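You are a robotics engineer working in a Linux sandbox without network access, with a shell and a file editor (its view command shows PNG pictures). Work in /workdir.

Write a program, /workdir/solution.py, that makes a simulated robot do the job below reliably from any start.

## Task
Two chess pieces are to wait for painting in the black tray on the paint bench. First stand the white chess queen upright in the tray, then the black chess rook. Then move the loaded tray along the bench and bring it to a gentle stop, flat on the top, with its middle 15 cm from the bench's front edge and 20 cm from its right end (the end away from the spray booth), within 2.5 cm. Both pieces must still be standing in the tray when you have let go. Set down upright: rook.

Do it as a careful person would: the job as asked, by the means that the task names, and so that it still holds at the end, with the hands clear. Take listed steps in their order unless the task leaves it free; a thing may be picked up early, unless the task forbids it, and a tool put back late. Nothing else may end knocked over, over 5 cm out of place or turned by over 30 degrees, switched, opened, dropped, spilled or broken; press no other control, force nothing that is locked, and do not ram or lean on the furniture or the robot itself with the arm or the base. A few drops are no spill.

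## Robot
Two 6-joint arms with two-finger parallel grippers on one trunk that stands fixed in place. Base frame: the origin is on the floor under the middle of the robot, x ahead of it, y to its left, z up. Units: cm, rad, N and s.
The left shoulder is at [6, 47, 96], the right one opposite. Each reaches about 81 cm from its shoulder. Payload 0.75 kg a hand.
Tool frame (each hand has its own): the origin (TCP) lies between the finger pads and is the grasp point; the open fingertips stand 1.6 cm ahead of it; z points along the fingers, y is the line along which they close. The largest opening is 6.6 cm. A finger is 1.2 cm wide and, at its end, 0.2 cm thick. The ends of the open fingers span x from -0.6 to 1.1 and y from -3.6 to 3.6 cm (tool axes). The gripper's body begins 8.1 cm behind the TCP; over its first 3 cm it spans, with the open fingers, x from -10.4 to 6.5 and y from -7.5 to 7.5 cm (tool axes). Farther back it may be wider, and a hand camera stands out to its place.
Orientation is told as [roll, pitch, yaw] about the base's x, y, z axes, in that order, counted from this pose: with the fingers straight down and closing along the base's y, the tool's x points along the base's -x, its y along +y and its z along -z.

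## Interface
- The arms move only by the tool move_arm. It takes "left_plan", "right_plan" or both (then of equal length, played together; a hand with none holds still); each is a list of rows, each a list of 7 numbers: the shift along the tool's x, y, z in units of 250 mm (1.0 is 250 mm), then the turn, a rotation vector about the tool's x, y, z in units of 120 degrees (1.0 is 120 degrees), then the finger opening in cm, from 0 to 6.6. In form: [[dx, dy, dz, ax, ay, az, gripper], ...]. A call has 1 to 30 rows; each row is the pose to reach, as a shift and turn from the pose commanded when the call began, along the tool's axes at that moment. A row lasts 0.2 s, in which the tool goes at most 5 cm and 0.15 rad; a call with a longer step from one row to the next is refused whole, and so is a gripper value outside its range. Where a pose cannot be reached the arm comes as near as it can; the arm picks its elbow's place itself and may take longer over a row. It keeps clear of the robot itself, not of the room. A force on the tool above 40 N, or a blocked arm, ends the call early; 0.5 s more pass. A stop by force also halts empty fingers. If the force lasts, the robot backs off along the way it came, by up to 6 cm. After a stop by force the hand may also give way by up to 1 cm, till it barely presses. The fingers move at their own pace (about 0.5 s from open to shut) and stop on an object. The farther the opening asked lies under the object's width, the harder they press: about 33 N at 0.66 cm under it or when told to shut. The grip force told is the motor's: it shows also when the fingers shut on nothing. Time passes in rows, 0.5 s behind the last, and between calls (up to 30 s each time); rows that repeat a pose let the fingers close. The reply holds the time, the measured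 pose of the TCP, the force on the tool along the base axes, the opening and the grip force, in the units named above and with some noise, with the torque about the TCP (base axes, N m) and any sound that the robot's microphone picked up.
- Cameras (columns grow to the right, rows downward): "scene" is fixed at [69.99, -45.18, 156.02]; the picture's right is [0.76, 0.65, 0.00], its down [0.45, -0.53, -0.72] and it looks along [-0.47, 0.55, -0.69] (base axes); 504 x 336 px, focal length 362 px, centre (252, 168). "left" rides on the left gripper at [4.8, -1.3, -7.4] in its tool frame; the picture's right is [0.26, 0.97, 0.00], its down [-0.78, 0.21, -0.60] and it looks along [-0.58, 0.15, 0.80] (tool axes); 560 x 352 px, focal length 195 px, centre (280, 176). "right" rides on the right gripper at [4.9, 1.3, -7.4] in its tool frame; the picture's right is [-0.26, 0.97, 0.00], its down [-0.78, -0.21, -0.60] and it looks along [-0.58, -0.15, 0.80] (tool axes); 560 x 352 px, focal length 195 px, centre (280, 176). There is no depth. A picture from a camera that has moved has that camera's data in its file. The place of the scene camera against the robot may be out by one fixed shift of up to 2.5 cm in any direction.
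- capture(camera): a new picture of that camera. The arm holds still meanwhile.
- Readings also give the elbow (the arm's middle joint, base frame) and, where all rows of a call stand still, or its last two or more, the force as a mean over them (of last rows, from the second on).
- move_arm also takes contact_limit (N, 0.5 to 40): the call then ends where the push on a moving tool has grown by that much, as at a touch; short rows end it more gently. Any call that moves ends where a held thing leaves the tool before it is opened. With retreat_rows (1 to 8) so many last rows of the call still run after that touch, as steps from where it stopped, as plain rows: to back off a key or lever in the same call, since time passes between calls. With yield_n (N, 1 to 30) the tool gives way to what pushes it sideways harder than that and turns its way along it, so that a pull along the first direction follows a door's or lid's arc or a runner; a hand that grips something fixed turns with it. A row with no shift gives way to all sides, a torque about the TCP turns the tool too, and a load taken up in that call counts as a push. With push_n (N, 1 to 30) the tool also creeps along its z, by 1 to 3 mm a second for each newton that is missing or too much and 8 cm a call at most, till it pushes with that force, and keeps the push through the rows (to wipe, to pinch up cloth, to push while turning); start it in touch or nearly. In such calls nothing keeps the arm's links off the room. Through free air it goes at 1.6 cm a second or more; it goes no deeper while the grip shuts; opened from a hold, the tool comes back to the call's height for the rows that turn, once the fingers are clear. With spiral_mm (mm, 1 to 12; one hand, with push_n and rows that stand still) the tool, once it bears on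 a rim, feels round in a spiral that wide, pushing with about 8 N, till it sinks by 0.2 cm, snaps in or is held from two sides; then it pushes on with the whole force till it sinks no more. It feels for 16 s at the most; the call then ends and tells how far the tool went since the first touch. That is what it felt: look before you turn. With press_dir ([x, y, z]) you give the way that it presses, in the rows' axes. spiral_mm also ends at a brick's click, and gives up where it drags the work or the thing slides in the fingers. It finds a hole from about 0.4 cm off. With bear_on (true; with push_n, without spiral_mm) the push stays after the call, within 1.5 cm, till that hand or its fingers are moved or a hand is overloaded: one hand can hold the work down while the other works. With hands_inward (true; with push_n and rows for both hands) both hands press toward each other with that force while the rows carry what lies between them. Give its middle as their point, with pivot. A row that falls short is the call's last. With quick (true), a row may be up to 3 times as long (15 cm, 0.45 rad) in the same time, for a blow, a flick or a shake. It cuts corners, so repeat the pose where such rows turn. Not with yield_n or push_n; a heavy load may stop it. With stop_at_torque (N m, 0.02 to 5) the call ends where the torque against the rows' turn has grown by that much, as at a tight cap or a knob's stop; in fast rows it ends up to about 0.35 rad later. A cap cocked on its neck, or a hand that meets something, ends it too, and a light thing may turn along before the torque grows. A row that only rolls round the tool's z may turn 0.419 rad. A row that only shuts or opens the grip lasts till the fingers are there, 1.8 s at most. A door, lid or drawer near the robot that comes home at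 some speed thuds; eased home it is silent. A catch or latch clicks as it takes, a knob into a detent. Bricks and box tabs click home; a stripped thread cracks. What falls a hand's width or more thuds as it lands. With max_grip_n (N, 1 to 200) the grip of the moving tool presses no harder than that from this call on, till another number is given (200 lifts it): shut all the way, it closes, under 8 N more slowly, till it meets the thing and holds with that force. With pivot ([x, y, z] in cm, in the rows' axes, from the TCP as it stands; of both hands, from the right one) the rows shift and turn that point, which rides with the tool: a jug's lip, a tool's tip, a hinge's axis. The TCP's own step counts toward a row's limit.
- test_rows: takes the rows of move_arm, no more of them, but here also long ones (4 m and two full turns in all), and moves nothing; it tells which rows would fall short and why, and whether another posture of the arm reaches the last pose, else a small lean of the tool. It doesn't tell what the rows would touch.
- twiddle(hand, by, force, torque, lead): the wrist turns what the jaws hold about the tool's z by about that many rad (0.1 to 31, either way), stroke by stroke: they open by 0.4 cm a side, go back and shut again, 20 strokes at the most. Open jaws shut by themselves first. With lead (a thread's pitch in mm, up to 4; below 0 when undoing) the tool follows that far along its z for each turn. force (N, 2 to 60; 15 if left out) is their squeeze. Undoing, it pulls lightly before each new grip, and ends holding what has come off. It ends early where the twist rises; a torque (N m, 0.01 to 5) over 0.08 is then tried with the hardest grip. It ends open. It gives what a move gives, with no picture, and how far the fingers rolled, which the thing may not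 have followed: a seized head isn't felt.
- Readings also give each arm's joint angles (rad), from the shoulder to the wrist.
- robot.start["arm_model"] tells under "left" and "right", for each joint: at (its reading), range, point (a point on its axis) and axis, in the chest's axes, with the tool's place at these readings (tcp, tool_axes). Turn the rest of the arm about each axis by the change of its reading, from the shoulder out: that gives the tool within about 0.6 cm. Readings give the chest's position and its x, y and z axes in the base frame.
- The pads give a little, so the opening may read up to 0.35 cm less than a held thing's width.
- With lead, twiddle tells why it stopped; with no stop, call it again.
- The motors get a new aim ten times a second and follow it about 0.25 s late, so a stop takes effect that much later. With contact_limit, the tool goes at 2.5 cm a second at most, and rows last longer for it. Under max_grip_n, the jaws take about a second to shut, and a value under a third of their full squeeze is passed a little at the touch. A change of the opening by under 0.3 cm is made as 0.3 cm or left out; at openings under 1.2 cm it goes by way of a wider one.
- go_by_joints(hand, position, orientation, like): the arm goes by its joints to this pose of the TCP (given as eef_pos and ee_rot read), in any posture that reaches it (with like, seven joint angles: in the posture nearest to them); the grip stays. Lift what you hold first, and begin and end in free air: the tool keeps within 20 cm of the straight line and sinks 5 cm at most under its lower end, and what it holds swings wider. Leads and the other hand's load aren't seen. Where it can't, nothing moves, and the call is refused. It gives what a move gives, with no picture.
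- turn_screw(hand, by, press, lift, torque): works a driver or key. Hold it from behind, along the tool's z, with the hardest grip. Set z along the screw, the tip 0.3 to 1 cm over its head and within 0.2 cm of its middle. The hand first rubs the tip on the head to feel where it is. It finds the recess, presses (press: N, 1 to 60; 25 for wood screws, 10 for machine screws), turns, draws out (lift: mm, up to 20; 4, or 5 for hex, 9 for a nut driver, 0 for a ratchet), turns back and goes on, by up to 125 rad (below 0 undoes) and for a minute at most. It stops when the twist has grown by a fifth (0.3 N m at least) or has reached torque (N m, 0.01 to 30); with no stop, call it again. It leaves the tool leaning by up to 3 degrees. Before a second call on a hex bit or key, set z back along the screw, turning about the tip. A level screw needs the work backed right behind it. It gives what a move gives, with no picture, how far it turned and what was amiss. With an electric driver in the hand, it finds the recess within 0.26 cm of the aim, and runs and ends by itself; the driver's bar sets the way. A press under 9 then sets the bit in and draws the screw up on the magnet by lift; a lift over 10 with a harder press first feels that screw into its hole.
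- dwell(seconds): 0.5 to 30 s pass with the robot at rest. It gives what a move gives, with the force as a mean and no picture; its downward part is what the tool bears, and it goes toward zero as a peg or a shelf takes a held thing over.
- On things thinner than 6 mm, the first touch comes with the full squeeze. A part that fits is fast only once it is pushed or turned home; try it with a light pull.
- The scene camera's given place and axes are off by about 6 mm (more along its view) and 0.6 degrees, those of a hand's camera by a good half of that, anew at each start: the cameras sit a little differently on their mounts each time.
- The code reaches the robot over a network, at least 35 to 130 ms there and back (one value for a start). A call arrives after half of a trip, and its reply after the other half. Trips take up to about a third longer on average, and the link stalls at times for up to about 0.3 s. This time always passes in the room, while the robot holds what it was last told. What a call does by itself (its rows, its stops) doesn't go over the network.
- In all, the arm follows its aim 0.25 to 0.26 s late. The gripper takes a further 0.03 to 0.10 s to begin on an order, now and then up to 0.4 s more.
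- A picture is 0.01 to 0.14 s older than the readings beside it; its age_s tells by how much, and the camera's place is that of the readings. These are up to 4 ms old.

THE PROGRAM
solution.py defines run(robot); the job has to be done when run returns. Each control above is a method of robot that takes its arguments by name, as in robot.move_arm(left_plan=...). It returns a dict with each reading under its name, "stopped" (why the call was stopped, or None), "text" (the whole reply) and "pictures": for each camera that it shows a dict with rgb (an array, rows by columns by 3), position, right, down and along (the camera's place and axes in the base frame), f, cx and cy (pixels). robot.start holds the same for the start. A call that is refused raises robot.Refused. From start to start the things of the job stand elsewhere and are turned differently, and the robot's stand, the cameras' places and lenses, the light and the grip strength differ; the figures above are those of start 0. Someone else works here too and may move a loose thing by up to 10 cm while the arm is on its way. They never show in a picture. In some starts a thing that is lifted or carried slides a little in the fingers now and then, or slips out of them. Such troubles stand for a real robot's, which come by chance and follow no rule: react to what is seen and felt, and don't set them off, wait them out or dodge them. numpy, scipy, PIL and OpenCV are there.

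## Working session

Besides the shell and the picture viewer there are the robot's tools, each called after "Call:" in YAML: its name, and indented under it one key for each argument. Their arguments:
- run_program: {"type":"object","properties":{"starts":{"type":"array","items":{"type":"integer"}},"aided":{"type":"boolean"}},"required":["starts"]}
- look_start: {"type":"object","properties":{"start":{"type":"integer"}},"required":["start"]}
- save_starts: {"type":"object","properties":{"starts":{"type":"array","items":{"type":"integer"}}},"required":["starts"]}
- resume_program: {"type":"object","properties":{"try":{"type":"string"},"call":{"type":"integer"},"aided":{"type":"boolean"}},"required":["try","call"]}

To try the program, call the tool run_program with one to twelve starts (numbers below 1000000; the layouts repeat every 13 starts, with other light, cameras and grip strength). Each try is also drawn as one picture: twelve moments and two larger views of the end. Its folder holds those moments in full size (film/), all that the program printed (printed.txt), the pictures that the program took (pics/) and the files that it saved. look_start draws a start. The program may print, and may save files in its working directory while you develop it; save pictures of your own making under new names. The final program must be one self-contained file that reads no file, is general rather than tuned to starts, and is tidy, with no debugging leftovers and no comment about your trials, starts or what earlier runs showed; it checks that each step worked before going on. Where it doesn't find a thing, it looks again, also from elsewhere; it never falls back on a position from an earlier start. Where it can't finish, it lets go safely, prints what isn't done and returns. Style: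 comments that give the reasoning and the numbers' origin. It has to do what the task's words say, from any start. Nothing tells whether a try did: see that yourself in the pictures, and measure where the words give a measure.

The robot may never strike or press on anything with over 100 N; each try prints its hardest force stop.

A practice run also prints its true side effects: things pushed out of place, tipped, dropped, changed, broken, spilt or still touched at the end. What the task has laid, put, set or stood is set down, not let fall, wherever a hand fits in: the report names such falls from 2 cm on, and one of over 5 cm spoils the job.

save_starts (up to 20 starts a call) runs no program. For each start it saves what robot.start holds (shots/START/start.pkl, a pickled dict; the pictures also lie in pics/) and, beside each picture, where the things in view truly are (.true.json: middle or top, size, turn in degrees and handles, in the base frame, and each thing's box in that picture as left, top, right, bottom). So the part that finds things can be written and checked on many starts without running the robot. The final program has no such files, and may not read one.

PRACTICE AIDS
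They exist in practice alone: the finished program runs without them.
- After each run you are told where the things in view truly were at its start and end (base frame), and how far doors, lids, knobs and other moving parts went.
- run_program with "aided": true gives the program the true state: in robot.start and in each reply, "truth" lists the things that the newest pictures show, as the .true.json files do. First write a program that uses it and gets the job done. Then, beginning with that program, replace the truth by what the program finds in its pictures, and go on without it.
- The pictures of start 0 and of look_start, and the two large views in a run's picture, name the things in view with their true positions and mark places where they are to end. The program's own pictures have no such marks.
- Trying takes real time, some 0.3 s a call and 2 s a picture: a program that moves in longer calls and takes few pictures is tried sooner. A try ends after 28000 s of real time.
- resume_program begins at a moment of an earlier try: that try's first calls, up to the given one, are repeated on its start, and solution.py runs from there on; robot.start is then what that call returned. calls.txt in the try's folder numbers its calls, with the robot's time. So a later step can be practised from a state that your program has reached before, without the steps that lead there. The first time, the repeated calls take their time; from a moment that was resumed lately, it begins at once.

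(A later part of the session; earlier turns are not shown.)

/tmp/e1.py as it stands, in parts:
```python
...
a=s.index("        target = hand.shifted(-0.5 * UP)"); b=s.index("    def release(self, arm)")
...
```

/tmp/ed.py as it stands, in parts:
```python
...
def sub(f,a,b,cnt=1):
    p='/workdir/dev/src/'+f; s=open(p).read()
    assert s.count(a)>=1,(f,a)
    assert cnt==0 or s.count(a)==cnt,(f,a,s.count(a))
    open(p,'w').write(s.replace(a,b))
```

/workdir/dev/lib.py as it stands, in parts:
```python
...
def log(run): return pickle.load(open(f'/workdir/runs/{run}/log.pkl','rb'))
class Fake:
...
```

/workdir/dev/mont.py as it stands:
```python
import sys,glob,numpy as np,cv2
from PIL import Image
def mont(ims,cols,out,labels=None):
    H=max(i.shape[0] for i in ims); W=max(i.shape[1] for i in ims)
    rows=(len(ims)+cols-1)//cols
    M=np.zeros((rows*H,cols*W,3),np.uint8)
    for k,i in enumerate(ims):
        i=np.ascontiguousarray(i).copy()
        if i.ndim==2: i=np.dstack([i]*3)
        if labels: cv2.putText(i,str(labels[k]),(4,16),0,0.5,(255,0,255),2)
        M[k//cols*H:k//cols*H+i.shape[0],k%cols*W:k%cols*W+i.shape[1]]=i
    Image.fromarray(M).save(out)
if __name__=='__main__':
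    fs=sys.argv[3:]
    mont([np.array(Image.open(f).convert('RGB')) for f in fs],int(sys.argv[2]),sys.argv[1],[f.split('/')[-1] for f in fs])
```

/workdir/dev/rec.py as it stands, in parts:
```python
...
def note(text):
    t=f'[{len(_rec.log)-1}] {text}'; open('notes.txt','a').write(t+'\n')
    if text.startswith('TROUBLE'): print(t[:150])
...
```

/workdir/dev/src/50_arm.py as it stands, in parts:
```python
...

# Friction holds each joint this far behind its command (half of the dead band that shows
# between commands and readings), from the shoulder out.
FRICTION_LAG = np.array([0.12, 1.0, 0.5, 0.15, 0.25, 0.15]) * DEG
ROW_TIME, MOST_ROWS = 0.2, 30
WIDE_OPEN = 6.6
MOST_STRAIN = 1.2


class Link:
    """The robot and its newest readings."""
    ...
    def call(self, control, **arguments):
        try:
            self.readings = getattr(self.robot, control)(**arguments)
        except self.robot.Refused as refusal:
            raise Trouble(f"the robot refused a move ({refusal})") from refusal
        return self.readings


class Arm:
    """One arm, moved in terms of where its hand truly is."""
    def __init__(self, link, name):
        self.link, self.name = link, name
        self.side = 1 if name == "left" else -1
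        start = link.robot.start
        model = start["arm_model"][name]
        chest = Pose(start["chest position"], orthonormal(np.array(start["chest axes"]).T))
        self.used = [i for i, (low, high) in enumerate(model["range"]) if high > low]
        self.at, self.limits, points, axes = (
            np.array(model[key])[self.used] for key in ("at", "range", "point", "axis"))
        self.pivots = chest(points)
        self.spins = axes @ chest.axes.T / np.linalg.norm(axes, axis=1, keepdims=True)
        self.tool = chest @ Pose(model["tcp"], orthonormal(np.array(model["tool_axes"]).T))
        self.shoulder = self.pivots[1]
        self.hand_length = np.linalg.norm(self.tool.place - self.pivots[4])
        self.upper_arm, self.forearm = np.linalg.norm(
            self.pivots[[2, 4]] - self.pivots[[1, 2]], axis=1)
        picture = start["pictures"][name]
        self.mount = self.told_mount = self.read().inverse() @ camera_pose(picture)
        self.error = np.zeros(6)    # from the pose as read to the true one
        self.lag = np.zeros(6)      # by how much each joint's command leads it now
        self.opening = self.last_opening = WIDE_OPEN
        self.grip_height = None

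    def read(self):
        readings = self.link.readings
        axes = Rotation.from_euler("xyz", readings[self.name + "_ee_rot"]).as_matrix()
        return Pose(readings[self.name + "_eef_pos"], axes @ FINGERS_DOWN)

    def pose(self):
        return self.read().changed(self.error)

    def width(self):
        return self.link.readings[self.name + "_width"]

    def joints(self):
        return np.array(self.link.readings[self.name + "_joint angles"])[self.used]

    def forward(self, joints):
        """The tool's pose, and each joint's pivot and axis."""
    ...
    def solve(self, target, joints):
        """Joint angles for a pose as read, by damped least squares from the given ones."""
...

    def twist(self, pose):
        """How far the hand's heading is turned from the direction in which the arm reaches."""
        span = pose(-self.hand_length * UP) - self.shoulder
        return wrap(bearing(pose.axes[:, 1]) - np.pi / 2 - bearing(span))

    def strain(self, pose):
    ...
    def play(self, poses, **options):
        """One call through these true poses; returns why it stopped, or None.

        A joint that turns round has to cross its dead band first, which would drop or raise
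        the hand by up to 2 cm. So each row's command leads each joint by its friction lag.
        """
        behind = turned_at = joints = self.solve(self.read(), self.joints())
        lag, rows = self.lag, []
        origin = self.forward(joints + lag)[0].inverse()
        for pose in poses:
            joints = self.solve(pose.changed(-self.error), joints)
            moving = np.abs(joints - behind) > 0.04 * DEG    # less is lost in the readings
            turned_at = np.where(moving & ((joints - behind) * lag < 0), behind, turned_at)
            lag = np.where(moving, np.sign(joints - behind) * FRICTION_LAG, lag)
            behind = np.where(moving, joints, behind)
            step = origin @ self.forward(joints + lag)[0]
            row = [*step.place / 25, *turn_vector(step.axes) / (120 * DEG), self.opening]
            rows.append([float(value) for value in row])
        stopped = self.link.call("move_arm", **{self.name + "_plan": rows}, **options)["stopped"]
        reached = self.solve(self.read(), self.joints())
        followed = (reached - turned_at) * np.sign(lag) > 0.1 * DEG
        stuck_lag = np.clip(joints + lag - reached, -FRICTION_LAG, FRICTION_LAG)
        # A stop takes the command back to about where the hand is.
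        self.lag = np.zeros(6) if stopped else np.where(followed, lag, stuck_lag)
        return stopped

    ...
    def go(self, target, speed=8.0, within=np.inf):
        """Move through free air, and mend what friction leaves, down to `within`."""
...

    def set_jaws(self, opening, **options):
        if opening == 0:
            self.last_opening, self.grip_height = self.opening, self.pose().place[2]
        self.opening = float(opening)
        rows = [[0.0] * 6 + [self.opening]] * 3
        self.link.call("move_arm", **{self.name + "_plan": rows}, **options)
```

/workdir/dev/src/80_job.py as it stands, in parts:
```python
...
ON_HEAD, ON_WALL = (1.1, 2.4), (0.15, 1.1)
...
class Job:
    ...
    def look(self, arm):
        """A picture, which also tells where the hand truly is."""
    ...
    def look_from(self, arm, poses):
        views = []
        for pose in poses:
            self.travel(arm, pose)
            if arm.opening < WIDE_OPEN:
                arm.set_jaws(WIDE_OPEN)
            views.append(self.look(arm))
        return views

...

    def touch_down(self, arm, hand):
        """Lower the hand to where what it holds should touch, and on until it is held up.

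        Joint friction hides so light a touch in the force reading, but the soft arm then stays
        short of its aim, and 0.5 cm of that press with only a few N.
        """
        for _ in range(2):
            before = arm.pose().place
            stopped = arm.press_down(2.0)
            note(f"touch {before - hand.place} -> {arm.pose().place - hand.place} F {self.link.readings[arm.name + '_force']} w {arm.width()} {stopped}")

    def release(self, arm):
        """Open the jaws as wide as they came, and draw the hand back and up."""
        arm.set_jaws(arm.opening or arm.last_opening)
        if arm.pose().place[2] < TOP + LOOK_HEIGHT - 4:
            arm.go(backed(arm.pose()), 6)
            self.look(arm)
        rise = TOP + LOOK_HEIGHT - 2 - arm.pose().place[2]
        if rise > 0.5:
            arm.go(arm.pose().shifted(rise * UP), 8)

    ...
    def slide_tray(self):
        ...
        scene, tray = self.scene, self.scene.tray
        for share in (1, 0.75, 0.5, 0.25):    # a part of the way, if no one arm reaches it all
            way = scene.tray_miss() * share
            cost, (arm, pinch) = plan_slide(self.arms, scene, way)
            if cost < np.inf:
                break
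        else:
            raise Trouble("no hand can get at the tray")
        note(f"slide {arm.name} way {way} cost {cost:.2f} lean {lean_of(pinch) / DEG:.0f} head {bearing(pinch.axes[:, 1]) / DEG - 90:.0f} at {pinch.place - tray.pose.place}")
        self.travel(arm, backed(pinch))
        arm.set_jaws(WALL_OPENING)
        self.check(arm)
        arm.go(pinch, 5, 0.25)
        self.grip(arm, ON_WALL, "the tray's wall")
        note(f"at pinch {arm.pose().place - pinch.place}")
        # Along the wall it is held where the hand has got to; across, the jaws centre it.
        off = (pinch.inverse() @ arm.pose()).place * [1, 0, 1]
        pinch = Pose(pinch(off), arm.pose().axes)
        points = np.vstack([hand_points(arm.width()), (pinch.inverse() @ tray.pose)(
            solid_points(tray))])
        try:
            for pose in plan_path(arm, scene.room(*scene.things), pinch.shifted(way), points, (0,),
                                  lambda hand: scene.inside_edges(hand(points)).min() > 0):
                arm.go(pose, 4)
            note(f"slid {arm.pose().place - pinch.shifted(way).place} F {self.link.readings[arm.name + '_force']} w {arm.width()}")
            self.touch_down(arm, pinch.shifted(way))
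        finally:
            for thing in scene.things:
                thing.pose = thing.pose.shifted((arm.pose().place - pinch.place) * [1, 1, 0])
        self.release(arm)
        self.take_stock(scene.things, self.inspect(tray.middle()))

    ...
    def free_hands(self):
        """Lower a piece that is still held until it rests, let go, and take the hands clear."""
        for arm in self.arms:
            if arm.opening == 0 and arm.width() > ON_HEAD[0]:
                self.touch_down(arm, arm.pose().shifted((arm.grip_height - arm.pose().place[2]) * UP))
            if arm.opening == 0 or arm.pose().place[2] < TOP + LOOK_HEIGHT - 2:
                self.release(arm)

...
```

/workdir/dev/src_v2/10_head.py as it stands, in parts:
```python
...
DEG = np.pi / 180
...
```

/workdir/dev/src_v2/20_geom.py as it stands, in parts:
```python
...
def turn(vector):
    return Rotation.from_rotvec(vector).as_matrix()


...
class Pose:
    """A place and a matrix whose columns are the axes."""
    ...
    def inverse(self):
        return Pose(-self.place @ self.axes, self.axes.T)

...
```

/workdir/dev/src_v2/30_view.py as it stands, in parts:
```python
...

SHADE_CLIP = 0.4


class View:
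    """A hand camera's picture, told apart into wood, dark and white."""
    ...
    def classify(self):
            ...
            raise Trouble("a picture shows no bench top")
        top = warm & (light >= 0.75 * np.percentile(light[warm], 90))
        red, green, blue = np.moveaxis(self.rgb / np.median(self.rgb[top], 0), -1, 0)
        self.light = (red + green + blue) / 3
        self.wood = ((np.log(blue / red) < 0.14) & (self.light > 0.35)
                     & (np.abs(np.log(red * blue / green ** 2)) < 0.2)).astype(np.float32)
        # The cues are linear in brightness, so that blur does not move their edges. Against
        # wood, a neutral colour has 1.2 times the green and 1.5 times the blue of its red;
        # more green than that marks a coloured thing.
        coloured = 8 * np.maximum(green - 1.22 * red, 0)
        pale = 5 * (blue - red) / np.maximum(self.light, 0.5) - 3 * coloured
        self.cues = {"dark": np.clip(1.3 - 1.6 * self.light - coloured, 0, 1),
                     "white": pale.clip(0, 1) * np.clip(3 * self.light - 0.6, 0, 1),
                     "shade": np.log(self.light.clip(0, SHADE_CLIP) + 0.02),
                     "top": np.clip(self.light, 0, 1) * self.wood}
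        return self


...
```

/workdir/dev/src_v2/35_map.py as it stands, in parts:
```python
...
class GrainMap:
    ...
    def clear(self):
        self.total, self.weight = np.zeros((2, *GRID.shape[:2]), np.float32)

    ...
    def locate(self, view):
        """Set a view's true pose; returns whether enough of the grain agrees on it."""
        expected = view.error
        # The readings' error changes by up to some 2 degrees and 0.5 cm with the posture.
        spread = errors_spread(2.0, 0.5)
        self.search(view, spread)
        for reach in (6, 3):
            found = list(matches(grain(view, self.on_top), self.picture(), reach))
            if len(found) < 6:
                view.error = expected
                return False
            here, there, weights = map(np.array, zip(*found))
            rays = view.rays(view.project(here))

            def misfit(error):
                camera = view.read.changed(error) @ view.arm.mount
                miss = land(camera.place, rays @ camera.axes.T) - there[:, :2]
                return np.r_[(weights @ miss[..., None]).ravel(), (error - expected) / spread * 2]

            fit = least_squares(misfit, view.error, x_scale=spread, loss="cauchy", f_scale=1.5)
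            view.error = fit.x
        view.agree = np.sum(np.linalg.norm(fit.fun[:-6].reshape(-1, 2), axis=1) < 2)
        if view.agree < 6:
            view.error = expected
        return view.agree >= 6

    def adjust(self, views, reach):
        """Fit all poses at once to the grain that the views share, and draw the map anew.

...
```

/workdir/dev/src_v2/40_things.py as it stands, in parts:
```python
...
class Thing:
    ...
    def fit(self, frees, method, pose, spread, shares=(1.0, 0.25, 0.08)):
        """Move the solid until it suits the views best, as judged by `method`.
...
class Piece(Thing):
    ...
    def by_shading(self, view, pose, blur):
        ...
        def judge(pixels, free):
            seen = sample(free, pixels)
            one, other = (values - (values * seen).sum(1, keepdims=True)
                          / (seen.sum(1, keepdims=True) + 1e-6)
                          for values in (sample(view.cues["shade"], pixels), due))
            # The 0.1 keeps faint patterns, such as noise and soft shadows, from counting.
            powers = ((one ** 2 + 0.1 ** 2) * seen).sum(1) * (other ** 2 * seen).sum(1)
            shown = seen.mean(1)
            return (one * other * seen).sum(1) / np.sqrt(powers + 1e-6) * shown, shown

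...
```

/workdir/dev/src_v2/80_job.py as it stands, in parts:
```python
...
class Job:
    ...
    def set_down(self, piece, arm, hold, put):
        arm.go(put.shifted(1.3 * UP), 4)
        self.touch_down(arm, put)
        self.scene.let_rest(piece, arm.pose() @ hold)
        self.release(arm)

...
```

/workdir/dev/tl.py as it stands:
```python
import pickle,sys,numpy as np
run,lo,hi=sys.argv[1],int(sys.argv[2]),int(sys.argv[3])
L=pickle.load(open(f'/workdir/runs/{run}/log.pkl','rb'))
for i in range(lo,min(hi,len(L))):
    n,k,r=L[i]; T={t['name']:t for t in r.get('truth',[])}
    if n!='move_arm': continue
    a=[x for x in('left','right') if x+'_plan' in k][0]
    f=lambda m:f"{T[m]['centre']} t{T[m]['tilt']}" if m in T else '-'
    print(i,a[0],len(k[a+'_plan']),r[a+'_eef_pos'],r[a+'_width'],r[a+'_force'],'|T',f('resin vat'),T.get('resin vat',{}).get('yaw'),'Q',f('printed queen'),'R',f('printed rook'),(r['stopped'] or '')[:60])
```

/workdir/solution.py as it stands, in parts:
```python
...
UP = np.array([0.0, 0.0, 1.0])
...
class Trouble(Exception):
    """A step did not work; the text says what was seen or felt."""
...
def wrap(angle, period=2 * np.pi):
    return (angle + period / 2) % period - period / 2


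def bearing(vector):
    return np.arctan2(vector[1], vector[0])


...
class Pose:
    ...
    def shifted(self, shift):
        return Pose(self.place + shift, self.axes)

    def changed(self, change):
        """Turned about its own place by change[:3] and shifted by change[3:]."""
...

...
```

Call:
run_program:
  starts: [33,26]
  aided: true

```text
start 33: the program ran to its end; ended at 349 s after 169 calls; force stops 0; side effects: none; picture: runs/014_start33/film.png
truly, at the start (base frame, cm): printed queen middle [51.1, 6.6, 92.9], turned 75.0 degrees; vat top [39.9, 34.1, 90.4], turned 90.0 degrees; printed rook middle [43.7, -16.0, 92.3], turned 48.0 degrees; resin vat middle [39.9, 34.1, 91.5], turned 90.0 degrees; paint bench front top top [38.5, 17.5, 90.0], turned -90.0 degrees; printed mount middle [50.3, -14.5, 91.0], turned 90.0 degrees; sponge middle [57.0, -5.0, 91.6]; paint bench second drawer middle [45.0, 12.3, 76.8], slid to 0.0 (shut 0.0, open 36.0)
truly, at the end (base frame, cm): printed queen middle [39.3, -2.6, 93.3], turned 82.0 degrees; vat top [39.6, -0.2, 90.4], turned 86.0 degrees; printed rook middle [40.2, 3.2, 92.7], turned 76.0 degrees; resin vat middle [39.6, -0.2, 91.5], turned 86.0 degrees; paint bench front top top [38.5, 17.5, 90.0], turned -90.0 degrees; printed mount middle [50.3, -14.5, 91.0], turned 90.0 degrees
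truly, parts that move: paint bench second drawer slides from 0 (shut) to 360 (open) mm: 0 at the start, 0 to 0 on the way, 0 at the end; spray cleaner trigger turns from 0 (shut) to 20 (open) degrees: -0 at the start, -0 to -0 on the way, -0 at the end
[77] TROUBLE the rook is not where it was

start 26: the program ran to its end; ended at 255 s after 120 calls; force stops 0; side effects: none; picture: runs/014_start26/film.png
truly, at the start (base frame, cm): printed queen middle [25.6, 10.1, 92.9], turned -157.0 degrees; vat top [45.9, 12.9, 90.4], turned 90.0 degrees; printed rook middle [42.1, -10.7, 92.3], turned 168.0 degrees; resin vat middle [45.9, 12.9, 91.5], turned 90.0 degrees; paint bench front top top [38.5, 12.5, 90.0], turned -90.0 degrees; printed mount middle [40.5, -19.5, 91.0], turned 90.0 degrees; sponge middle [57.0, -10.0, 91.6]; paint bench second drawer middle [45.0, 7.3, 76.8], slid to 0.0 (shut 0.0, open 36.0)
truly, at the end (base frame, cm): printed queen middle [39.8, -7.5, 93.3], turned -135.0 degrees; vat top [39.4, -4.9, 90.4], turned 90.0 degrees; printed rook middle [39.5, -2.1, 92.7], turned 170.0 degrees; resin vat middle [39.4, -4.9, 91.5], turned 90.0 degrees; paint bench front top top [38.5, 12.5, 90.0], turned -90.0 degrees; printed mount middle [40.5, -19.5, 91.0], turned 90.0 degrees
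truly, parts that move: paint bench second drawer slides from 0 (shut) to 360 (open) mm: 0 at the start, 0 to 0 on the way, 0 at the end; spray cleaner trigger turns from 0 (shut) to 20 (open) degrees: -0 at the start, -0 to -0 on the way, -0 at the end
[51] TROUBLE the rook is not where it was
```

```bash
cd /workdir/runs; grep -h "push" 014_start33/notes.txt | head -3;  grep -h "touch\|slid \|at pinch" 014*/notes.txt | head -60; cd ../dev; python3 ev2.py 014
```

```text
[37] push t: 78.6 | left_eef_pos: [40.31, 31.5, 94.94] | left_ee_rot: [0.024, -0.559, -0.548] | left_force: [-0.1, 0.3, 7.9] | left_mean force: [1.73, 0.06, 8.67] | left_torque: [0.15, 0.06, -0.02] | left_width: 1.63 | left_gripper_force: 17.9 | left_joint angles: [0.393, -0.166, 0.0, 2.248, 0.12, 0.506, -0.237] | left_elbow: [6.9, 46.6, 126.6] | right_eef_pos: [21.5, -36.41, 110.04] | right_ee_rot: [-0.002, -0.194, 0.615] | right_force: [2.3, 1.4, 0.9] | right_mean force: [2.57, 1.29, 0.66] | right_torque: [0.04, -0.01, 0.1] | right_width: 6.61 | right_gripper_force: 0.1 | right_joint angles: [0.597, -0.684, 0.0, 2.032, 0.0, 1.6, -0.017] | right_elbow: [-5.81, -55.09, 123.0] | left joints allow a turn about the tool's z of: [2.793, -3.316] | chest position: [-0.03, -0.01, 95.99] | chest axes: [[1.0, 0.0, 0.0001], [0.0, 1.0, 0.0001], [-0.0001, -0.0001, 1.0]]
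[38] push t: 81.1 | left_eef_pos: [40.36, 31.47, 94.93] | left_ee_rot: [0.025, -0.564, -0.55] | left_force: [2.1, -0.8, 13.1] | left_mean force: [1.74, -0.43, 9.31] | left_torque: [0.28, 0.31, -0.03] | left_width: 1.63 | left_gripper_force: 18.0 | left_joint angles: [0.394, -0.166, 0.0, 2.251, 0.122, 0.497, -0.239] | left_elbow: [6.9, 46.6, 126.6] | right_eef_pos: [21.5, -36.41, 110.04] | right_ee_rot: [-0.002, -0.195, 0.614] | right_force: [1.5, 0.8, 1.0] | right_mean force: [2.36, 1.17, 0.4] | right_torque: [0.05, 0.03, 0.06] | right_width: 6.61 | right_gripper_force: 0.0 | right_joint angles: [0.597, -0.684, 0.0, 2.032, 0.0, 1.6, -0.017] | right_elbow: [-5.89, -55.09, 123.0] | left joints allow a turn about the tool's z of: [2.793, -3.316] | chest position: [-0.04, -0.01, 95.99] | chest axes: [[1.0, 0.0, 0.0002], [0.0, 1.0, 0.0001], [-0.0002, -0.0001, 1.0]]
[61] push t: 126.3 | left_eef_pos: [21.84, 37.11, 111.04] | left_ee_rot: [0.039, -0.157, -0.611] | left_force: [3.3, -1.2, -1.2] | left_mean force: [2.95, -1.35, -0.12] | left_torque: [-0.05, -0.1, 0.0] | left_width: 6.61 | left_gripper_force: 0.0 | left_joint angles: [0.599, -0.654, 0.0, 1.977, -0.037, 1.662, -0.017] | left_elbow: [-5.2, 54.59, 123.4] | right_eef_pos: [34.0, -0.27, 94.54] | right_ee_rot: [0.05, -0.428, 0.967] | right_force: [-1.7, 0.5, 5.7] | right_mean force: [0.74, 2.57, 8.14] | right_torque: [0.26, -0.36, 0.01] | right_width: 1.67 | right_gripper_force: 18.1 | right_joint angles: [1.019, 0.408, 0.0, 1.45, 0.038, 0.855, 0.023] | right_elbow: [15.1, -32.2, 121.19] | right joints allow a turn about the tool's z of: [2.967, -2.967] | chest position: [-0.03, -0.0, 95.99] | chest axes: [[1.0, 0.0, 0.0001], [0.0, 1.0, 0.0], [-0.0001, 0.0, 1.0]]
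[36] touch [0.16 0.05 0.85] -> [ 0.26 -0.18 -0.01] F [3.3, -5.7, 5.4] w 1.67 None
[37] touch [ 0.26 -0.18 -0.01] -> [ 0.29 -0.19 -0.03] F [10.5, -9.2, 14.7] w 1.63 None
[86] touch [0.11 0.03 0.92] -> [ 0.09 -0.06 -0.05] F [5.3, -1.3, 9.4] w 1.6 None
[87] touch [ 0.09 -0.06 -0.05] -> [ 0.11 -0.08 -0.05] F [1.4, -1.3, 9.3] w 1.6 None
[103] at pinch [ 0.27 -0.06  0.11]
[104] slid [-0.16  0.46 -0.22] F [-8.1, 20.8, 0.2] w 0.61
[105] touch [-0.16  0.46 -0.22] -> [ 0.01  0.19 -0.24] F [-1.0, 5.9, 8.5] w 0.57 None
[106] touch [ 0.01  0.19 -0.24] -> [ 0.01  0.19 -0.24] F [-1.8, 6.2, 7.5] w 0.57 None
[37] touch [-0.11  0.02  0.45] -> [ 0.01 -0.03  0.02] F [-0.1, 0.3, 7.9] w 1.63 None
[38] touch [ 0.01 -0.03  0.02] -> [ 0.06 -0.06  0.01] F [2.1, -0.8, 13.1] w 1.63 None
[61] touch [-0.16 -0.05  0.81] -> [-0.05  0.12  0.14] F [-1.7, 0.5, 5.7] w 1.67 None
[62] touch [-0.05  0.12  0.14] -> [0.03 0.2  0.12] F [4.4, 6.9, 17.2] w 1.63 None
[113] touch [ 0.06 -0.07  0.83] -> [ 0.09 -0.02 -0.01] F [4.1, -0.2, 12.8] w 1.79 None
[114] touch [ 0.09 -0.02 -0.01] -> [ 0.12 -0.04 -0.01] F [1.4, -0.8, 5.2] w 1.79 None
[132] at pinch [ 0.24 -0.23  0.56]
[134] slid [-0.3   0.1  -0.38] F [-6.7, 13.9, -0.2] w 0.57
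[135] touch [-0.3   0.1  -0.38] -> [-0.09 -0.31 -0.74] F [2.1, -0.3, 8.6] w 0.61 None
[136] touch [-0.09 -0.31 -0.74] -> [-0.1  -0.31 -0.74] F [1.4, 0.0, 8.3] w 0.61 None
[153] at pinch [-0.1   0.07 -0.16]
[154] slid [-0.17 -0.11  0.14] F [-14.0, 17.9, -3.5] w 0.38
[155] touch [-0.17 -0.11  0.14] -> [ 0.11 -0.36  0.  ] F [0.1, -2.3, 8.8] w 0.38 None
[156] touch [ 0.11 -0.36  0.  ] -> [ 0.12 -0.36 -0.01] F [-1.0, -1.6, 9.3] w 0.38 None
014_start26 121 [49]  rook [ 42.1 -10.7  92.3]->[ 34.3 -10.4  92.3] hand 9 t106.3
014_start33 170 [75]  rook [33.8  0.4 92.3]->[32.7  6.1 92.3] hand 7 t158.9; [109]  rook slid [-0.2  0.5  0. ]
```

```bash
cd /workdir/runs; sed -n '/\[12[0-9]\]/,$p' 014_start33/notes.txt | grep -v push | cut -c1-150 | head -40; cd ../dev; python3 tl.py 014_start33 130 138 | cut -c1-230
```

```text
[124] follow tray [-0.13  0.03] 0.57 shown 2.45
[124] follow queen [0.04 0.04] 0.86 shown 2.75
[124] follow rook [-0.05  0.22] 0.46 shown 2.89
[124] slide left way [ -0.3  -33.88   0.  ] cost 1.48 lean 35 head -3 at [-0.34  7.68  3.02]
[127] look left agree 43 d [ 0.56 -0.64  0.27] [0.29 0.22 0.5 ]
[127] glance tray [0.12 0.2 ] 0.62 shown 0.46
[127] glance queen [0.08 0.01] 0.90 shown 1.00
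[127] glance rook [0.07 0.17] 0.45 shown 0.65
[132] grip 0.61
[132] at pinch [ 0.24 -0.23  0.56]
[134] slid [-0.3   0.1  -0.38] F [-6.7, 13.9, -0.2] w 0.57
[135] touch [-0.3   0.1  -0.38] -> [-0.09 -0.31 -0.74] F [2.1, -0.3, 8.6] w 0.61 None
[136] touch [-0.09 -0.31 -0.74] -> [-0.1  -0.31 -0.74] F [1.4, 0.0, 8.3] w 0.61 None
[139] look left agree 31 d [-0.43  3.2  -0.57] [-0.74 -0.16 -0.34]
[144] look left agree 64 d [-0.31 -1.59  1.46] [0.54 0.17 0.43]
[148] follow tray [-1.14  0.05] 0.63 shown 2.15
[148] follow queen [-1.84  0.32] 0.80 shown 3.00
[148] follow rook [-0.83  0.77] 0.53 shown 2.68
[148] slide left way [1.24 0.27 0.  ] cost 1.41 lean 15 head -94 at [-5.32  0.58  3.03]
[151] glance tray [-0.02 -0.16] 0.57 shown 0.64
[151] glance queen [ 0.05 -0.05] 0.84 shown 0.43
[151] glance rook [ 0.04 -0.01] 0.72 shown 0.97
[153] grip 0.38
[153] at pinch [-0.1   0.07 -0.16]
[154] slid [-0.17 -0.11  0.14] F [-14.0, 17.9, -3.5] w 0.38
[155] touch [-0.17 -0.11  0.14] -> [ 0.11 -0.36  0.  ] F [0.1, -2.3, 8.8] w 0.38 None
[156] touch [ 0.11 -0.36  0.  ] -> [ 0.12 -0.36 -0.01] F [-1.0, -1.6, 9.3] w 0.38 None
[159] look left agree 22 d [ 0.11 -0.13  0.14] [ 0.01 -0.05  0.01]
[167] follow tray [0.08 0.11] 0.60 shown 2.36
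[167] follow queen [0.16 0.06] 0.85 shown 3.00
[167] follow rook [0.04 0.09] 0.57 shown 2.63
130 l 2 [39.52, 42.36, 92.66] 2.58 [-9.5, 3.7, -1.3] |T [39.9, 34.1, 91.5] t0 90.0 Q [40.0, 31.6, 93.3] t0 R [40.0, 37.0, 92.7] t0 
131 l 2 [39.73, 42.02, 93.26] 2.58 [1.6, -0.9, -6.8] |T [39.9, 34.1, 91.5] t0 90.0 Q [40.0, 31.6, 93.3] t0 R [40.0, 37.0, 92.7] t0 
132 l 3 [39.84, 41.93, 93.49] 0.61 [1.2, 0.9, -1.3] |T [39.7, 34.1, 91.5] t0 88.0 Q [39.8, 31.5, 93.3] t0 R [39.9, 37.0, 92.7] t0 
133 l 23 [39.59, 25.49, 92.8] 0.61 [-7.7, 12.2, -0.7] |T [38.5, 17.3, 91.5] t0 86.0 Q [38.4, 15.0, 93.3] t0 R [39.1, 20.6, 92.7] t0 
134 l 23 [39.25, 8.36, 93.11] 0.57 [-6.7, 13.9, -0.2] |T [38.1, 0.2, 91.7] t1 86.0 Q [37.7, -2.2, 93.4] t1 R [38.6, 3.6, 93.0] t1 
135 l 10 [39.46, 7.95, 92.75] 0.61 [2.1, -0.3, 8.6] |T [38.2, -0.2, 91.5] t0 85.0 Q [37.8, -2.6, 93.3] t0 R [38.8, 3.2, 92.7] t0 
136 l 10 [39.45, 7.95, 92.75] 0.61 [1.4, 0.0, 8.3] |T [38.2, -0.2, 91.5] t0 85.0 Q [37.8, -2.6, 93.3] t0 R [38.8, 3.2, 92.7] t0 
137 l 3 [39.31, 7.92, 92.53] 2.58 [0.0, 0.3, 4.8] |T [38.2, -0.2, 91.5] t0 85.0 Q [37.8, -2.6, 93.3] t0 R [38.8, 3.2, 92.7] t0 
```

```bash
cd /workdir/dev; cat > c11.py <<'EOF'
from lib import *
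for d in sorted(glob.glob('/workdir/runs/014*')):
    L=log(d.split('/')[-1]); link=Link(Fake(L)); arms={n:Arm(link,n) for n in('left','right')}
    for i,(n,k,r) in enumerate(L):
        if n=='move_arm' and 'push_n' in k and 'push_n' not in L[i+1][1]:
            nm='left' if 'left_plan' in k else 'right'; a=arms[nm]
            link.readings=r; p0=a.read(); j0=a.solve(p0,a.joints())
            link.readings=L[i+1][2]; p1=a.read()
            k2,r2=L[i+2][1:]; row=np.array(k2[nm+'_plan'][-1]); link.readings=r2; j2=a.solve(a.read(),a.joints())
            # command at the end of the retreat, if the joints trail by their usual lag
            c2=a.forward(j2+np.sign(j2-j0)*FRICTION_LAG)[0]
            c0=c2@Pose(row[:3]*25,turn(row[3:6]*120*DEG)).inverse()
            print(d[-7:],i,'open moves',p1.place-p0.place,'cmd-read',c0.place-p0.place,'joint lag',(a.solve(c0,j0)-j0)/DEG, 'moved',(j2-j0)/DEG)
EOF
python3 c11.py
```

```text
start26 37 open moves [-0.08  0.19 -0.61] cmd-read [-0.71  0.77 -2.89] joint lag [-0.08  1.59  2.25 -0.14 -0.27  0.27] moved [-0.42 -6.67  1.29 -0.35  7.95  0.46]
start26 87 open moves [-0.03  0.01 -0.19] cmd-read [-0.26  0.08 -1.36] joint lag [ 0.01  1.35  0.21  0.09  0.39 -0.21] moved [-2.9  -8.46  2.17 -1.97  8.64  1.15]
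start26 106 open moves [ 0.   -0.01 -0.01] cmd-read [-0.46 -0.02 -2.  ] joint lag [ 0.29  2.11 -0.22  0.79  0.42 -0.69] moved [ 4.63 -4.09 -1.22  2.39  8.72 -1.45]
start33 38 open moves [-0.16  0.05 -0.55] cmd-read [-0.88  0.36 -1.65] joint lag [-0.03  0.88  1.82  0.26 -0.35 -0.38] moved [ -1.34 -11.87   0.19  -0.87  13.07   0.31]
start33 62 open moves [-0.18 -0.26 -0.94] cmd-read [-0.5  -1.02 -2.95] joint lag [-0.11  1.58  2.38 -0.02 -0.34  0.34] moved [-0.25 -7.03  1.91 -0.2   7.74  0.54]
start33 114 open moves [-0.14  0.11 -0.14] cmd-read [-0.27  0.06 -0.5 ] joint lag [-0.11  0.52  0.28  0.11  0.34 -0.58] moved [-3.71 -8.33 -3.83 -1.62 13.71  0.16]
start33 136 open moves [-0.14 -0.03 -0.22] cmd-read [-0.6   0.48 -1.79] joint lag [ 0.25  1.13  1.35  0.24 -0.11 -0.26] moved [ 4.88 -6.46  0.52  2.57  8.41 -1.29]
start33 156 open moves [ 0.05  0.08 -0.42] cmd-read [ 0.    0.45 -1.66] joint lag [-0.32  1.35  0.7   0.13 -0.08 -0.49] moved [-1.65 -3.64 -3.88 -0.05  9.58 -0.31]
```

```bash
cd /workdir/dev; cp src_v2/*.py src/; cat > /tmp/e2.py <<'EOF'
exec(open('/tmp/ed.py').read())
# ---- arm
sub('50_arm.py','''# Friction holds each joint this far behind its command (half of the dead band that shows
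# between commands and readings), from the shoulder out.
FRICTION_LAG = np.array([0.12, 1.0, 0.5, 0.15, 0.25, 0.15]) * DEG
ROW_TIME, MOST_ROWS = 0.2, 30
WIDE_OPEN = 6.6
MOST_STRAIN = 1.2
''','''ROW_TIME, MOST_ROWS, WIDE_OPEN = 0.2, 30, 6.6    # from the robot's description
MOST_STRAIN = 1.2    # on the scale of Arm.strain: 1.5 cm short of full stretch
''')
sub('50_arm.py','''        self.grip_height = None
''','')
sub('50_arm.py','''    def twist(self, pose):
        """How far the hand's heading is turned from the direction in which the arm reaches."""
        span = pose(-self.hand_length * UP) - self.shoulder
        return wrap(bearing(pose.axes[:, 1]) - np.pi / 2 - bearing(span))
''','''    def span(self, pose):
        """From the shoulder to the wrist."""
        return pose(-self.hand_length * UP) - self.shoulder

    def friction(self, pose):
        """How far friction holds each joint behind its command, from the shoulder out.

        It is half of the dead band between commands and readings. That of the joint that lifts
        the whole arm grows with its load, and so with the reach.
        """
        lifting = np.interp(np.linalg.norm(self.span(pose)[:2]), [15, 38], [0.66, 1.1])
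        return np.array([0.12, lifting, 0.45, 0.15, 0.25, 0.15]) * DEG

    def twist(self, pose):
        """How far the hand's heading is turned from the direction in which the arm reaches."""
        return wrap(bearing(pose.axes[:, 1]) - np.pi / 2 - bearing(self.span(pose)))
''')
sub('50_arm.py','''        span = pose(-self.hand_length * UP) - self.shoulder
        length, facing''','''        span = self.span(pose)
        length, facing''')
sub('50_arm.py','''            joints = self.solve(pose.changed(-self.error), joints)
''','''            joints, friction = self.solve(pose.changed(-self.error), joints), self.friction(pose)
''')
sub('50_arm.py','''            lag = np.where(moving, np.sign(joints - behind) * FRICTION_LAG, lag)''','''            lag = np.where(moving, np.sign(joints - behind) * friction, lag)''')
sub('50_arm.py','''-FRICTION_LAG, FRICTION_LAG)''','''-friction, friction)''')
sub('50_arm.py','''    def set_jaws(self, opening, **options):
        if opening == 0:
            self.last_opening, self.grip_height = self.opening, self.pose().place[2]
        self.opening = float(opening)
        rows = [[0.0] * 6 + [self.opening]] * 3
        self.link.call("move_arm", **{self.name + "_plan": rows}, **options)
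''','''    def hold_still(self, count, **options):
        rows = [[0.0] * 6 + [self.opening]] * count
        self.link.call("move_arm", **{self.name + "_plan": rows}, **options)

    def set_jaws(self, opening, **options):
        if opening == 0:
            self.last_opening = self.opening
        self.opening = float(opening)
        self.hold_still(3, **options)

    def touch_down(self):
        """Let the hand sink with the lightest push, until what it holds is borne from below.

        Joint friction hides so light a touch in the force reading; it shows in that the hand
        sinks no more. In free air, a push of 9 rows crosses the dead band and goes 1 to 3 cm.
        """
        for _ in range(7):
            before = self.pose()
            self.hold_still(9, push_n=1.0, press_dir=(-UP @ before.axes).tolist())
            self.lag = self.friction(before) * [0, 1, 1, 0, 0, 0]    # these two joints bear down
            note(f"touch {self.pose().place - before.place} F {self.link.readings[self.name + '_mean force']} w {self.width()}")
            if self.pose().place[2] > before.place[2] - 0.15:
                return
        raise Trouble(f"the {self.name} hand meets nothing below it")
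''')
s=open('/workdir/dev/src/80_job.py').read()
a=s.index("    def touch_down(self, arm, hand):"); b=s.index("    def release(self, arm)")
s=s[:a]+s[b:]
open('/workdir/dev/src/80_job.py','w').write(s)
sub('80_job.py','''        arm.go(put.shifted(1.3 * UP), 4)
        self.touch_down(arm, put)
''','''        arm.go(put.shifted(0.7 * UP), 4)
        arm.touch_down()
        note(f"down at {arm.pose().place - put.place}")
''')
sub('80_job.py','''            self.look(arm)
            note(f"slid''','''            note(f"slid''')
sub('80_job.py','''            self.touch_down(arm, pinch.shifted(way))
''','''            arm.touch_down()
''')
sub('80_job.py','''        """Lower a piece that is still held until it rests, let go, and take the hands clear."""
        for arm in self.arms:
            if arm.opening == 0 and arm.width() > ON_HEAD[0]:
                self.touch_down(arm, arm.pose().shifted((arm.grip_height - arm.pose().place[2]) * UP))
''','''        """Lower what is still held until it rests, let go, and take the hands clear."""
        for arm in self.arms:
            if arm.opening == 0 and arm.width() > ON_WALL[0]:
                arm.touch_down()
''')
# ---- map
sub('35_map.py','''        view.agree = np.sum(np.linalg.norm(fit.fun[:-6].reshape(-1, 2), axis=1) < 2)
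        if view.agree < 6:
            view.error = expected
        return view.agree >= 6
''','''        view.agree = np.sum(np.linalg.norm(fit.fun[:-6].reshape(-1, 2), axis=1) < 2)
        # A few patches may agree by chance; the more surprising the pose, the more it takes.
        located = view.agree >= min(10 + 2 * np.sum(((view.error - expected) / spread) ** 2), 30)
        if not located:
            view.error = expected
        return located
''')
# ---- shading
sub('40_things.py','''            # The 0.1 keeps faint patterns, such as noise and soft shadows, from counting.
''','''            # The 0.1 keeps faint patterns, such as noise and soft shadows, from counting. A true
            # match then correlates by 0.4 to 0.6; the 1.35 puts that on the outlines' scale.
''')
sub('40_things.py','''            return (one * other * seen).sum(1) / np.sqrt(powers + 1e-6) * shown, shown''','''            return 1.35 * (one * other * seen).sum(1) / np.sqrt(powers + 1e-6) * shown, shown''')
sub('30_view.py','''SHADE_CLIP = 0.4


''','')
sub('30_view.py','''self.light.clip(0, SHADE_CLIP)''','''self.light.clip(0, 0.4)''')
sub('30_view.py','''        # more green than that marks a coloured thing.
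''','''        # more green than that marks a coloured thing. On black things, only glints are over 0.4.
''')
EOF
python3 /tmp/e2.py; grep -n "FRICTION_LAG\|grip_height" src/*.py; cat src/*.py rec.py > ../solution.py; python3 -c "
import ast;ast.parse(open('/workdir/solution.py').read())"
```

```text
(no output)
```

Call:
run_program:
  starts: [27,29,30,31,32,34,35,36]
  aided: true

```text
start 27: the program ran to its end; ended at 310 s after 144 calls; force stops 0; side effects: none; picture: runs/015_start27/film.png
truly, at the start (base frame, cm): printed queen middle [53.9, 1.7, 92.9], turned 86.0 degrees; vat top [48.9, 18.6, 90.4], turned 90.0 degrees; printed rook middle [49.7, -12.8, 92.3], turned 139.0 degrees; resin vat middle [48.9, 18.6, 91.5], turned 90.0 degrees; paint bench front top top [43.5, 12.5, 90.0], turned -90.0 degrees; printed mount middle [55.0, -19.5, 91.0], turned 90.0 degrees; sponge middle [62.0, -10.0, 91.6]; paint bench second drawer middle [50.0, 7.3, 76.8], slid to 0.0 (shut 0.0, open 36.0)
truly, at the end (base frame, cm): printed queen middle [44.2, -8.0, 93.3], turned 102.0 degrees; vat top [44.1, -5.4, 90.4], turned 89.0 degrees; printed rook middle [44.2, -2.3, 92.7], turned 157.0 degrees; resin vat middle [44.1, -5.4, 91.5], turned 89.0 degrees; paint bench front top top [43.5, 12.5, 90.0], turned -90.0 degrees; printed mount middle [55.0, -19.5, 91.0], turned 90.0 degrees
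truly, parts that move: paint bench second drawer slides from 0 (shut) to 360 (open) mm: 0 at the start, 0 to 0 on the way, 0 at the end; spray cleaner trigger turns from 0 (shut) to 20 (open) degrees: -0 at the start, -0 to -0 on the way, -0 at the end
[51] TROUBLE the rook is not where it was

start 29: the program ran to its end; ended at 206 s after 100 calls; force stops 0; side effects: none; picture: runs/015_start29/film.png
truly, at the start (base frame, cm): printed queen middle [41.1, -1.9, 92.9], turned -42.0 degrees; vat top [48.2, 10.3, 90.4], turned 90.0 degrees; printed rook middle [41.6, -8.3, 92.3], turned -168.0 degrees; resin vat middle [48.2, 10.3, 91.5], turned 90.0 degrees; paint bench front top top [43.5, 12.5, 90.0], turned -90.0 degrees; printed mount middle [55.0, -19.5, 91.0], turned 90.0 degrees; sponge middle [62.0, -10.0, 91.6]; paint bench second drawer middle [50.0, 7.3, 76.8], slid to 0.0 (shut 0.0, open 36.0)
truly, at the end (base frame, cm): printed queen middle [44.6, -7.4, 93.3], turned -13.0 degrees; vat top [44.4, -4.8, 90.4], turned 89.0 degrees; printed rook middle [44.7, -2.2, 92.7], turned -179.0 degrees; resin vat middle [44.4, -4.8, 91.5], turned 89.0 degrees; paint bench front top top [43.5, 12.5, 90.0], turned -90.0 degrees; printed mount middle [55.0, -19.5, 91.0], turned 90.0 degrees
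truly, parts that move: paint bench second drawer slides from 0 (shut) to 360 (open) mm: 0 at the start, 0 to 0 on the way, 0 at the end; spray cleaner trigger turns from 0 (shut) to 20 (open) degrees: -0 at the start, -0 to -0 on the way, -0 at the end

start 30: the program ran to its end; ended at 311 s after 143 calls; force stops 0; side effects: none; picture: runs/015_start30/film.png
truly, at the start (base frame, cm): printed queen middle [50.4, -11.2, 92.9], turned 128.0 degrees; vat top [49.6, 12.4, 90.4], turned 90.0 degrees; printed rook middle [63.0, -6.3, 92.3], turned 163.0 degrees; resin vat middle [49.6, 12.4, 91.5], turned 90.0 degrees; paint bench front top top [48.5, 7.5, 90.0], turned -90.0 degrees; paint bench second drawer middle [55.0, 2.3, 76.8], slid to 0.0 (shut 0.0, open 36.0)
truly, at the end (base frame, cm): printed queen middle [49.0, -11.5, 93.3], turned 139.0 degrees; vat top [49.2, -9.2, 90.4], turned 88.0 degrees; printed rook middle [49.3, -6.3, 92.7], turned 163.0 degrees; resin vat middle [49.2, -9.2, 91.5], turned 88.0 degrees; paint bench front top top [48.5, 7.5, 90.0], turned -90.0 degrees; printed mount middle [60.2, -24.5, 91.0], turned 90.0 degrees
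truly, parts that move: paint bench second drawer slides from 0 (shut) to 360 (open) mm: 0 at the start, 0 to 0 on the way, 0 at the end; spray cleaner trigger turns from 0 (shut) to 20 (open) degrees: -0 at the start, -0 to -0 on the way, -0 at the end

start 31: the program ran to its end; ended at 255 s after 121 calls; force stops 0; side effects: none; picture: runs/015_start31/film.png
truly, at the start (base frame, cm): printed queen middle [48.4, 9.4, 92.9], turned -46.0 degrees; vat top [38.4, 18.6, 90.4], turned 90.0 degrees; printed rook middle [41.8, 1.8, 92.3], turned 151.0 degrees; resin vat middle [38.4, 18.6, 91.5], turned 90.0 degrees; paint bench front top top [38.5, 17.5, 90.0], turned -90.0 degrees; printed mount middle [52.4, -14.5, 91.0], turned 90.0 degrees; sponge middle [57.0, -5.0, 91.6]; paint bench second drawer middle [45.0, 12.3, 76.8], slid to 0.0 (shut 0.0, open 36.0)
truly, at the end (base frame, cm): printed queen middle [38.5, -2.1, 93.3], turned -54.0 degrees; vat top [39.0, 0.3, 90.4], turned 86.0 degrees; printed rook middle [39.4, 3.3, 92.7], turned 147.0 degrees; resin vat middle [39.0, 0.3, 91.5], turned 86.0 degrees; paint bench front top top [38.5, 17.5, 90.0], turned -90.0 degrees; printed mount middle [52.4, -14.5, 91.0], turned 90.0 degrees
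truly, parts that move: paint bench second drawer slides from 0 (shut) to 360 (open) mm: 0 at the start, 0 to 0 on the way, 0 at the end; spray cleaner trigger turns from 0 (shut) to 20 (open) degrees: -0 at the start, -0 to -0 on the way, -0 at the end
[51] TROUBLE the rook is not where it was

start 32: the program ran to its end; ended at 208 s after 96 calls; force stops 0; side effects: none; picture: runs/015_start32/film.png
truly, at the start (base frame, cm): printed queen middle [46.5, 1.0, 92.9], turned -115.0 degrees; vat top [35.9, 32.6, 90.4], turned 90.0 degrees; printed rook middle [41.6, 0.7, 92.3], turned 82.0 degrees; resin vat middle [35.9, 32.6, 91.5], turned 90.0 degrees; paint bench front top top [38.5, 17.5, 90.0], turned -90.0 degrees; printed mount middle [50.5, -14.5, 91.0], turned 90.0 degrees; sponge middle [57.0, -5.0, 91.6]; paint bench second drawer middle [45.0, 12.3, 76.8], slid to 0.0 (shut 0.0, open 36.0)
truly, at the end (base frame, cm): printed queen middle [38.5, -2.4, 93.3], turned -136.0 degrees; vat top [38.6, 0.0, 90.4], turned 88.0 degrees; printed rook middle [38.6, 3.2, 92.7], turned 93.0 degrees; resin vat middle [38.6, 0.0, 91.5], turned 88.0 degrees; paint bench front top top [38.5, 17.5, 90.0], turned -90.0 degrees; printed mount middle [50.5, -14.5, 91.0], turned 90.0 degrees
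truly, parts that move: paint bench second drawer slides from 0 (shut) to 360 (open) mm: 0 at the start, 0 to 0 on the way, 0 at the end; spray cleaner trigger turns from 0 (shut) to 20 (open) degrees: -0 at the start, -0 to -0 on the way, -0 at the end

start 34: the program ran to its end; ended at 252 s after 118 calls; force stops 0; side effects: none; picture: runs/015_start34/film.png
truly, at the start (base frame, cm): printed queen middle [37.2, -3.0, 92.9], turned 116.0 degrees; vat top [55.4, 13.9, 90.4], turned 90.0 degrees; printed rook middle [35.9, 1.8, 92.3], turned 131.0 degrees; resin vat middle [55.4, 13.9, 91.5], turned 90.0 degrees; paint bench front top top [48.5, 12.5, 90.0], turned -90.0 degrees; printed mount middle [48.7, -19.5, 91.0], turned 90.0 degrees; paint bench second drawer middle [55.0, 7.3, 76.8], slid to 0.0 (shut 0.0, open 36.0); sponge middle [67.0, -10.0, 91.6]
truly, at the end (base frame, cm): printed queen middle [49.8, -7.7, 93.3], turned 176.0 degrees; vat top [49.9, -4.9, 90.4], turned 91.0 degrees; printed rook middle [50.1, -2.3, 92.7], turned 144.0 degrees; resin vat middle [49.9, -4.9, 91.5], turned 91.0 degrees; paint bench front top top [48.5, 12.5, 90.0], turned -90.0 degrees; printed mount middle [48.7, -19.5, 91.0], turned 90.0 degrees
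truly, parts that move: paint bench second drawer slides from 0 (shut) to 360 (open) mm: 0 at the start, 0 to 0 on the way, 0 at the end; spray cleaner trigger turns from 0 (shut) to 20 (open) degrees: -0 at the start, -0 to -0 on the way, -0 at the end
[27] TROUBLE the rook is not where it was

start 35: the program ran to its end; ended at 265 s after 121 calls; force stops 0; side effects: none; picture: runs/015_start35/film.png
truly, at the start (base frame, cm): printed queen middle [42.6, -2.3, 92.9], turned -33.0 degrees; vat top [35.2, 17.2, 90.4], turned 90.0 degrees; printed rook middle [36.5, -6.7, 92.3], turned -69.0 degrees; resin vat middle [35.2, 17.2, 91.5], turned 90.0 degrees; paint bench front top top [38.5, 12.5, 90.0], turned -90.0 degrees; printed mount middle [48.3, -19.5, 91.0], turned 90.0 degrees; sponge middle [57.0, -10.0, 91.6]; paint bench second drawer middle [45.0, 7.3, 76.8], slid to 0.0 (shut 0.0, open 36.0)
truly, at the end (base frame, cm): printed queen middle [38.5, -7.6, 93.3], turned -24.0 degrees; vat top [39.2, -5.5, 90.4], turned 89.0 degrees; printed rook middle [39.3, -2.3, 92.7], turned -66.0 degrees; resin vat middle [39.2, -5.5, 91.5], turned 89.0 degrees; paint bench front top top [38.5, 12.5, 90.0], turned -90.0 degrees; printed mount middle [48.3, -19.5, 91.0], turned 90.0 degrees; spray booth power switch middle [54.9, 57.0, 120.9], turned to -11.0 degrees (shut -11.0, open 11.0)
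truly, parts that move: paint bench second drawer slides from 0 (shut) to 360 (open) mm: 0 at the start, 0 to 0 on the way, 0 at the end; spray booth power switch turns from -11 (shut) to 11 (open) degrees: -11 at the start, -11 to -11 on the way, -11 at the end; spray cleaner trigger turns from 0 (shut) to 20 (open) degrees: -0 at the start, -0 to -0 on the way, -0 at the end
[51] TROUBLE the rook is not where it was

start 36: the program ran to its end; ended at 210 s after 97 calls; force stops 0; side effects: none; picture: runs/015_start36/film.png
truly, at the start (base frame, cm): printed queen middle [45.2, -3.1, 92.9], turned 69.0 degrees; vat top [50.8, 16.5, 90.4], turned 90.0 degrees; printed rook middle [52.6, 3.6, 92.3], turned -6.0 degrees; resin vat middle [50.8, 16.5, 91.5], turned 90.0 degrees; paint bench front top top [38.5, 12.5, 90.0], turned -90.0 degrees; printed mount middle [52.0, -19.5, 91.0], turned 90.0 degrees; sponge middle [57.0, -10.0, 91.6]; paint bench second drawer middle [45.0, 7.3, 76.8], slid to 0.0 (shut 0.0, open 36.0)
truly, at the end (base frame, cm): printed queen middle [39.3, -7.6, 93.3], turned 68.0 degrees; vat top [39.3, -5.4, 90.4], turned 88.0 degrees; printed rook middle [39.8, -2.9, 92.7], turned -38.0 degrees; resin vat middle [39.3, -5.4, 91.5], turned 88.0 degrees; paint bench front top top [38.5, 12.5, 90.0], turned -90.0 degrees; printed mount middle [52.0, -19.5, 91.0], turned 90.0 degrees; spray booth power switch middle [54.9, 57.0, 120.9], turned to -11.0 degrees (shut -11.0, open 11.0)
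truly, parts that move: paint bench second drawer slides from 0 (shut) to 360 (open) mm: 0 at the start, 0 to 0 on the way, 0 at the end; spray booth power switch turns from -11 (shut) to 11 (open) degrees: -11 at the start, -11 to -11 on the way, -11 at the end; spray cleaner trigger turns from 0 (shut) to 20 (open) degrees: -0 at the start, -0 to -0 on the way, -0 at the end
```

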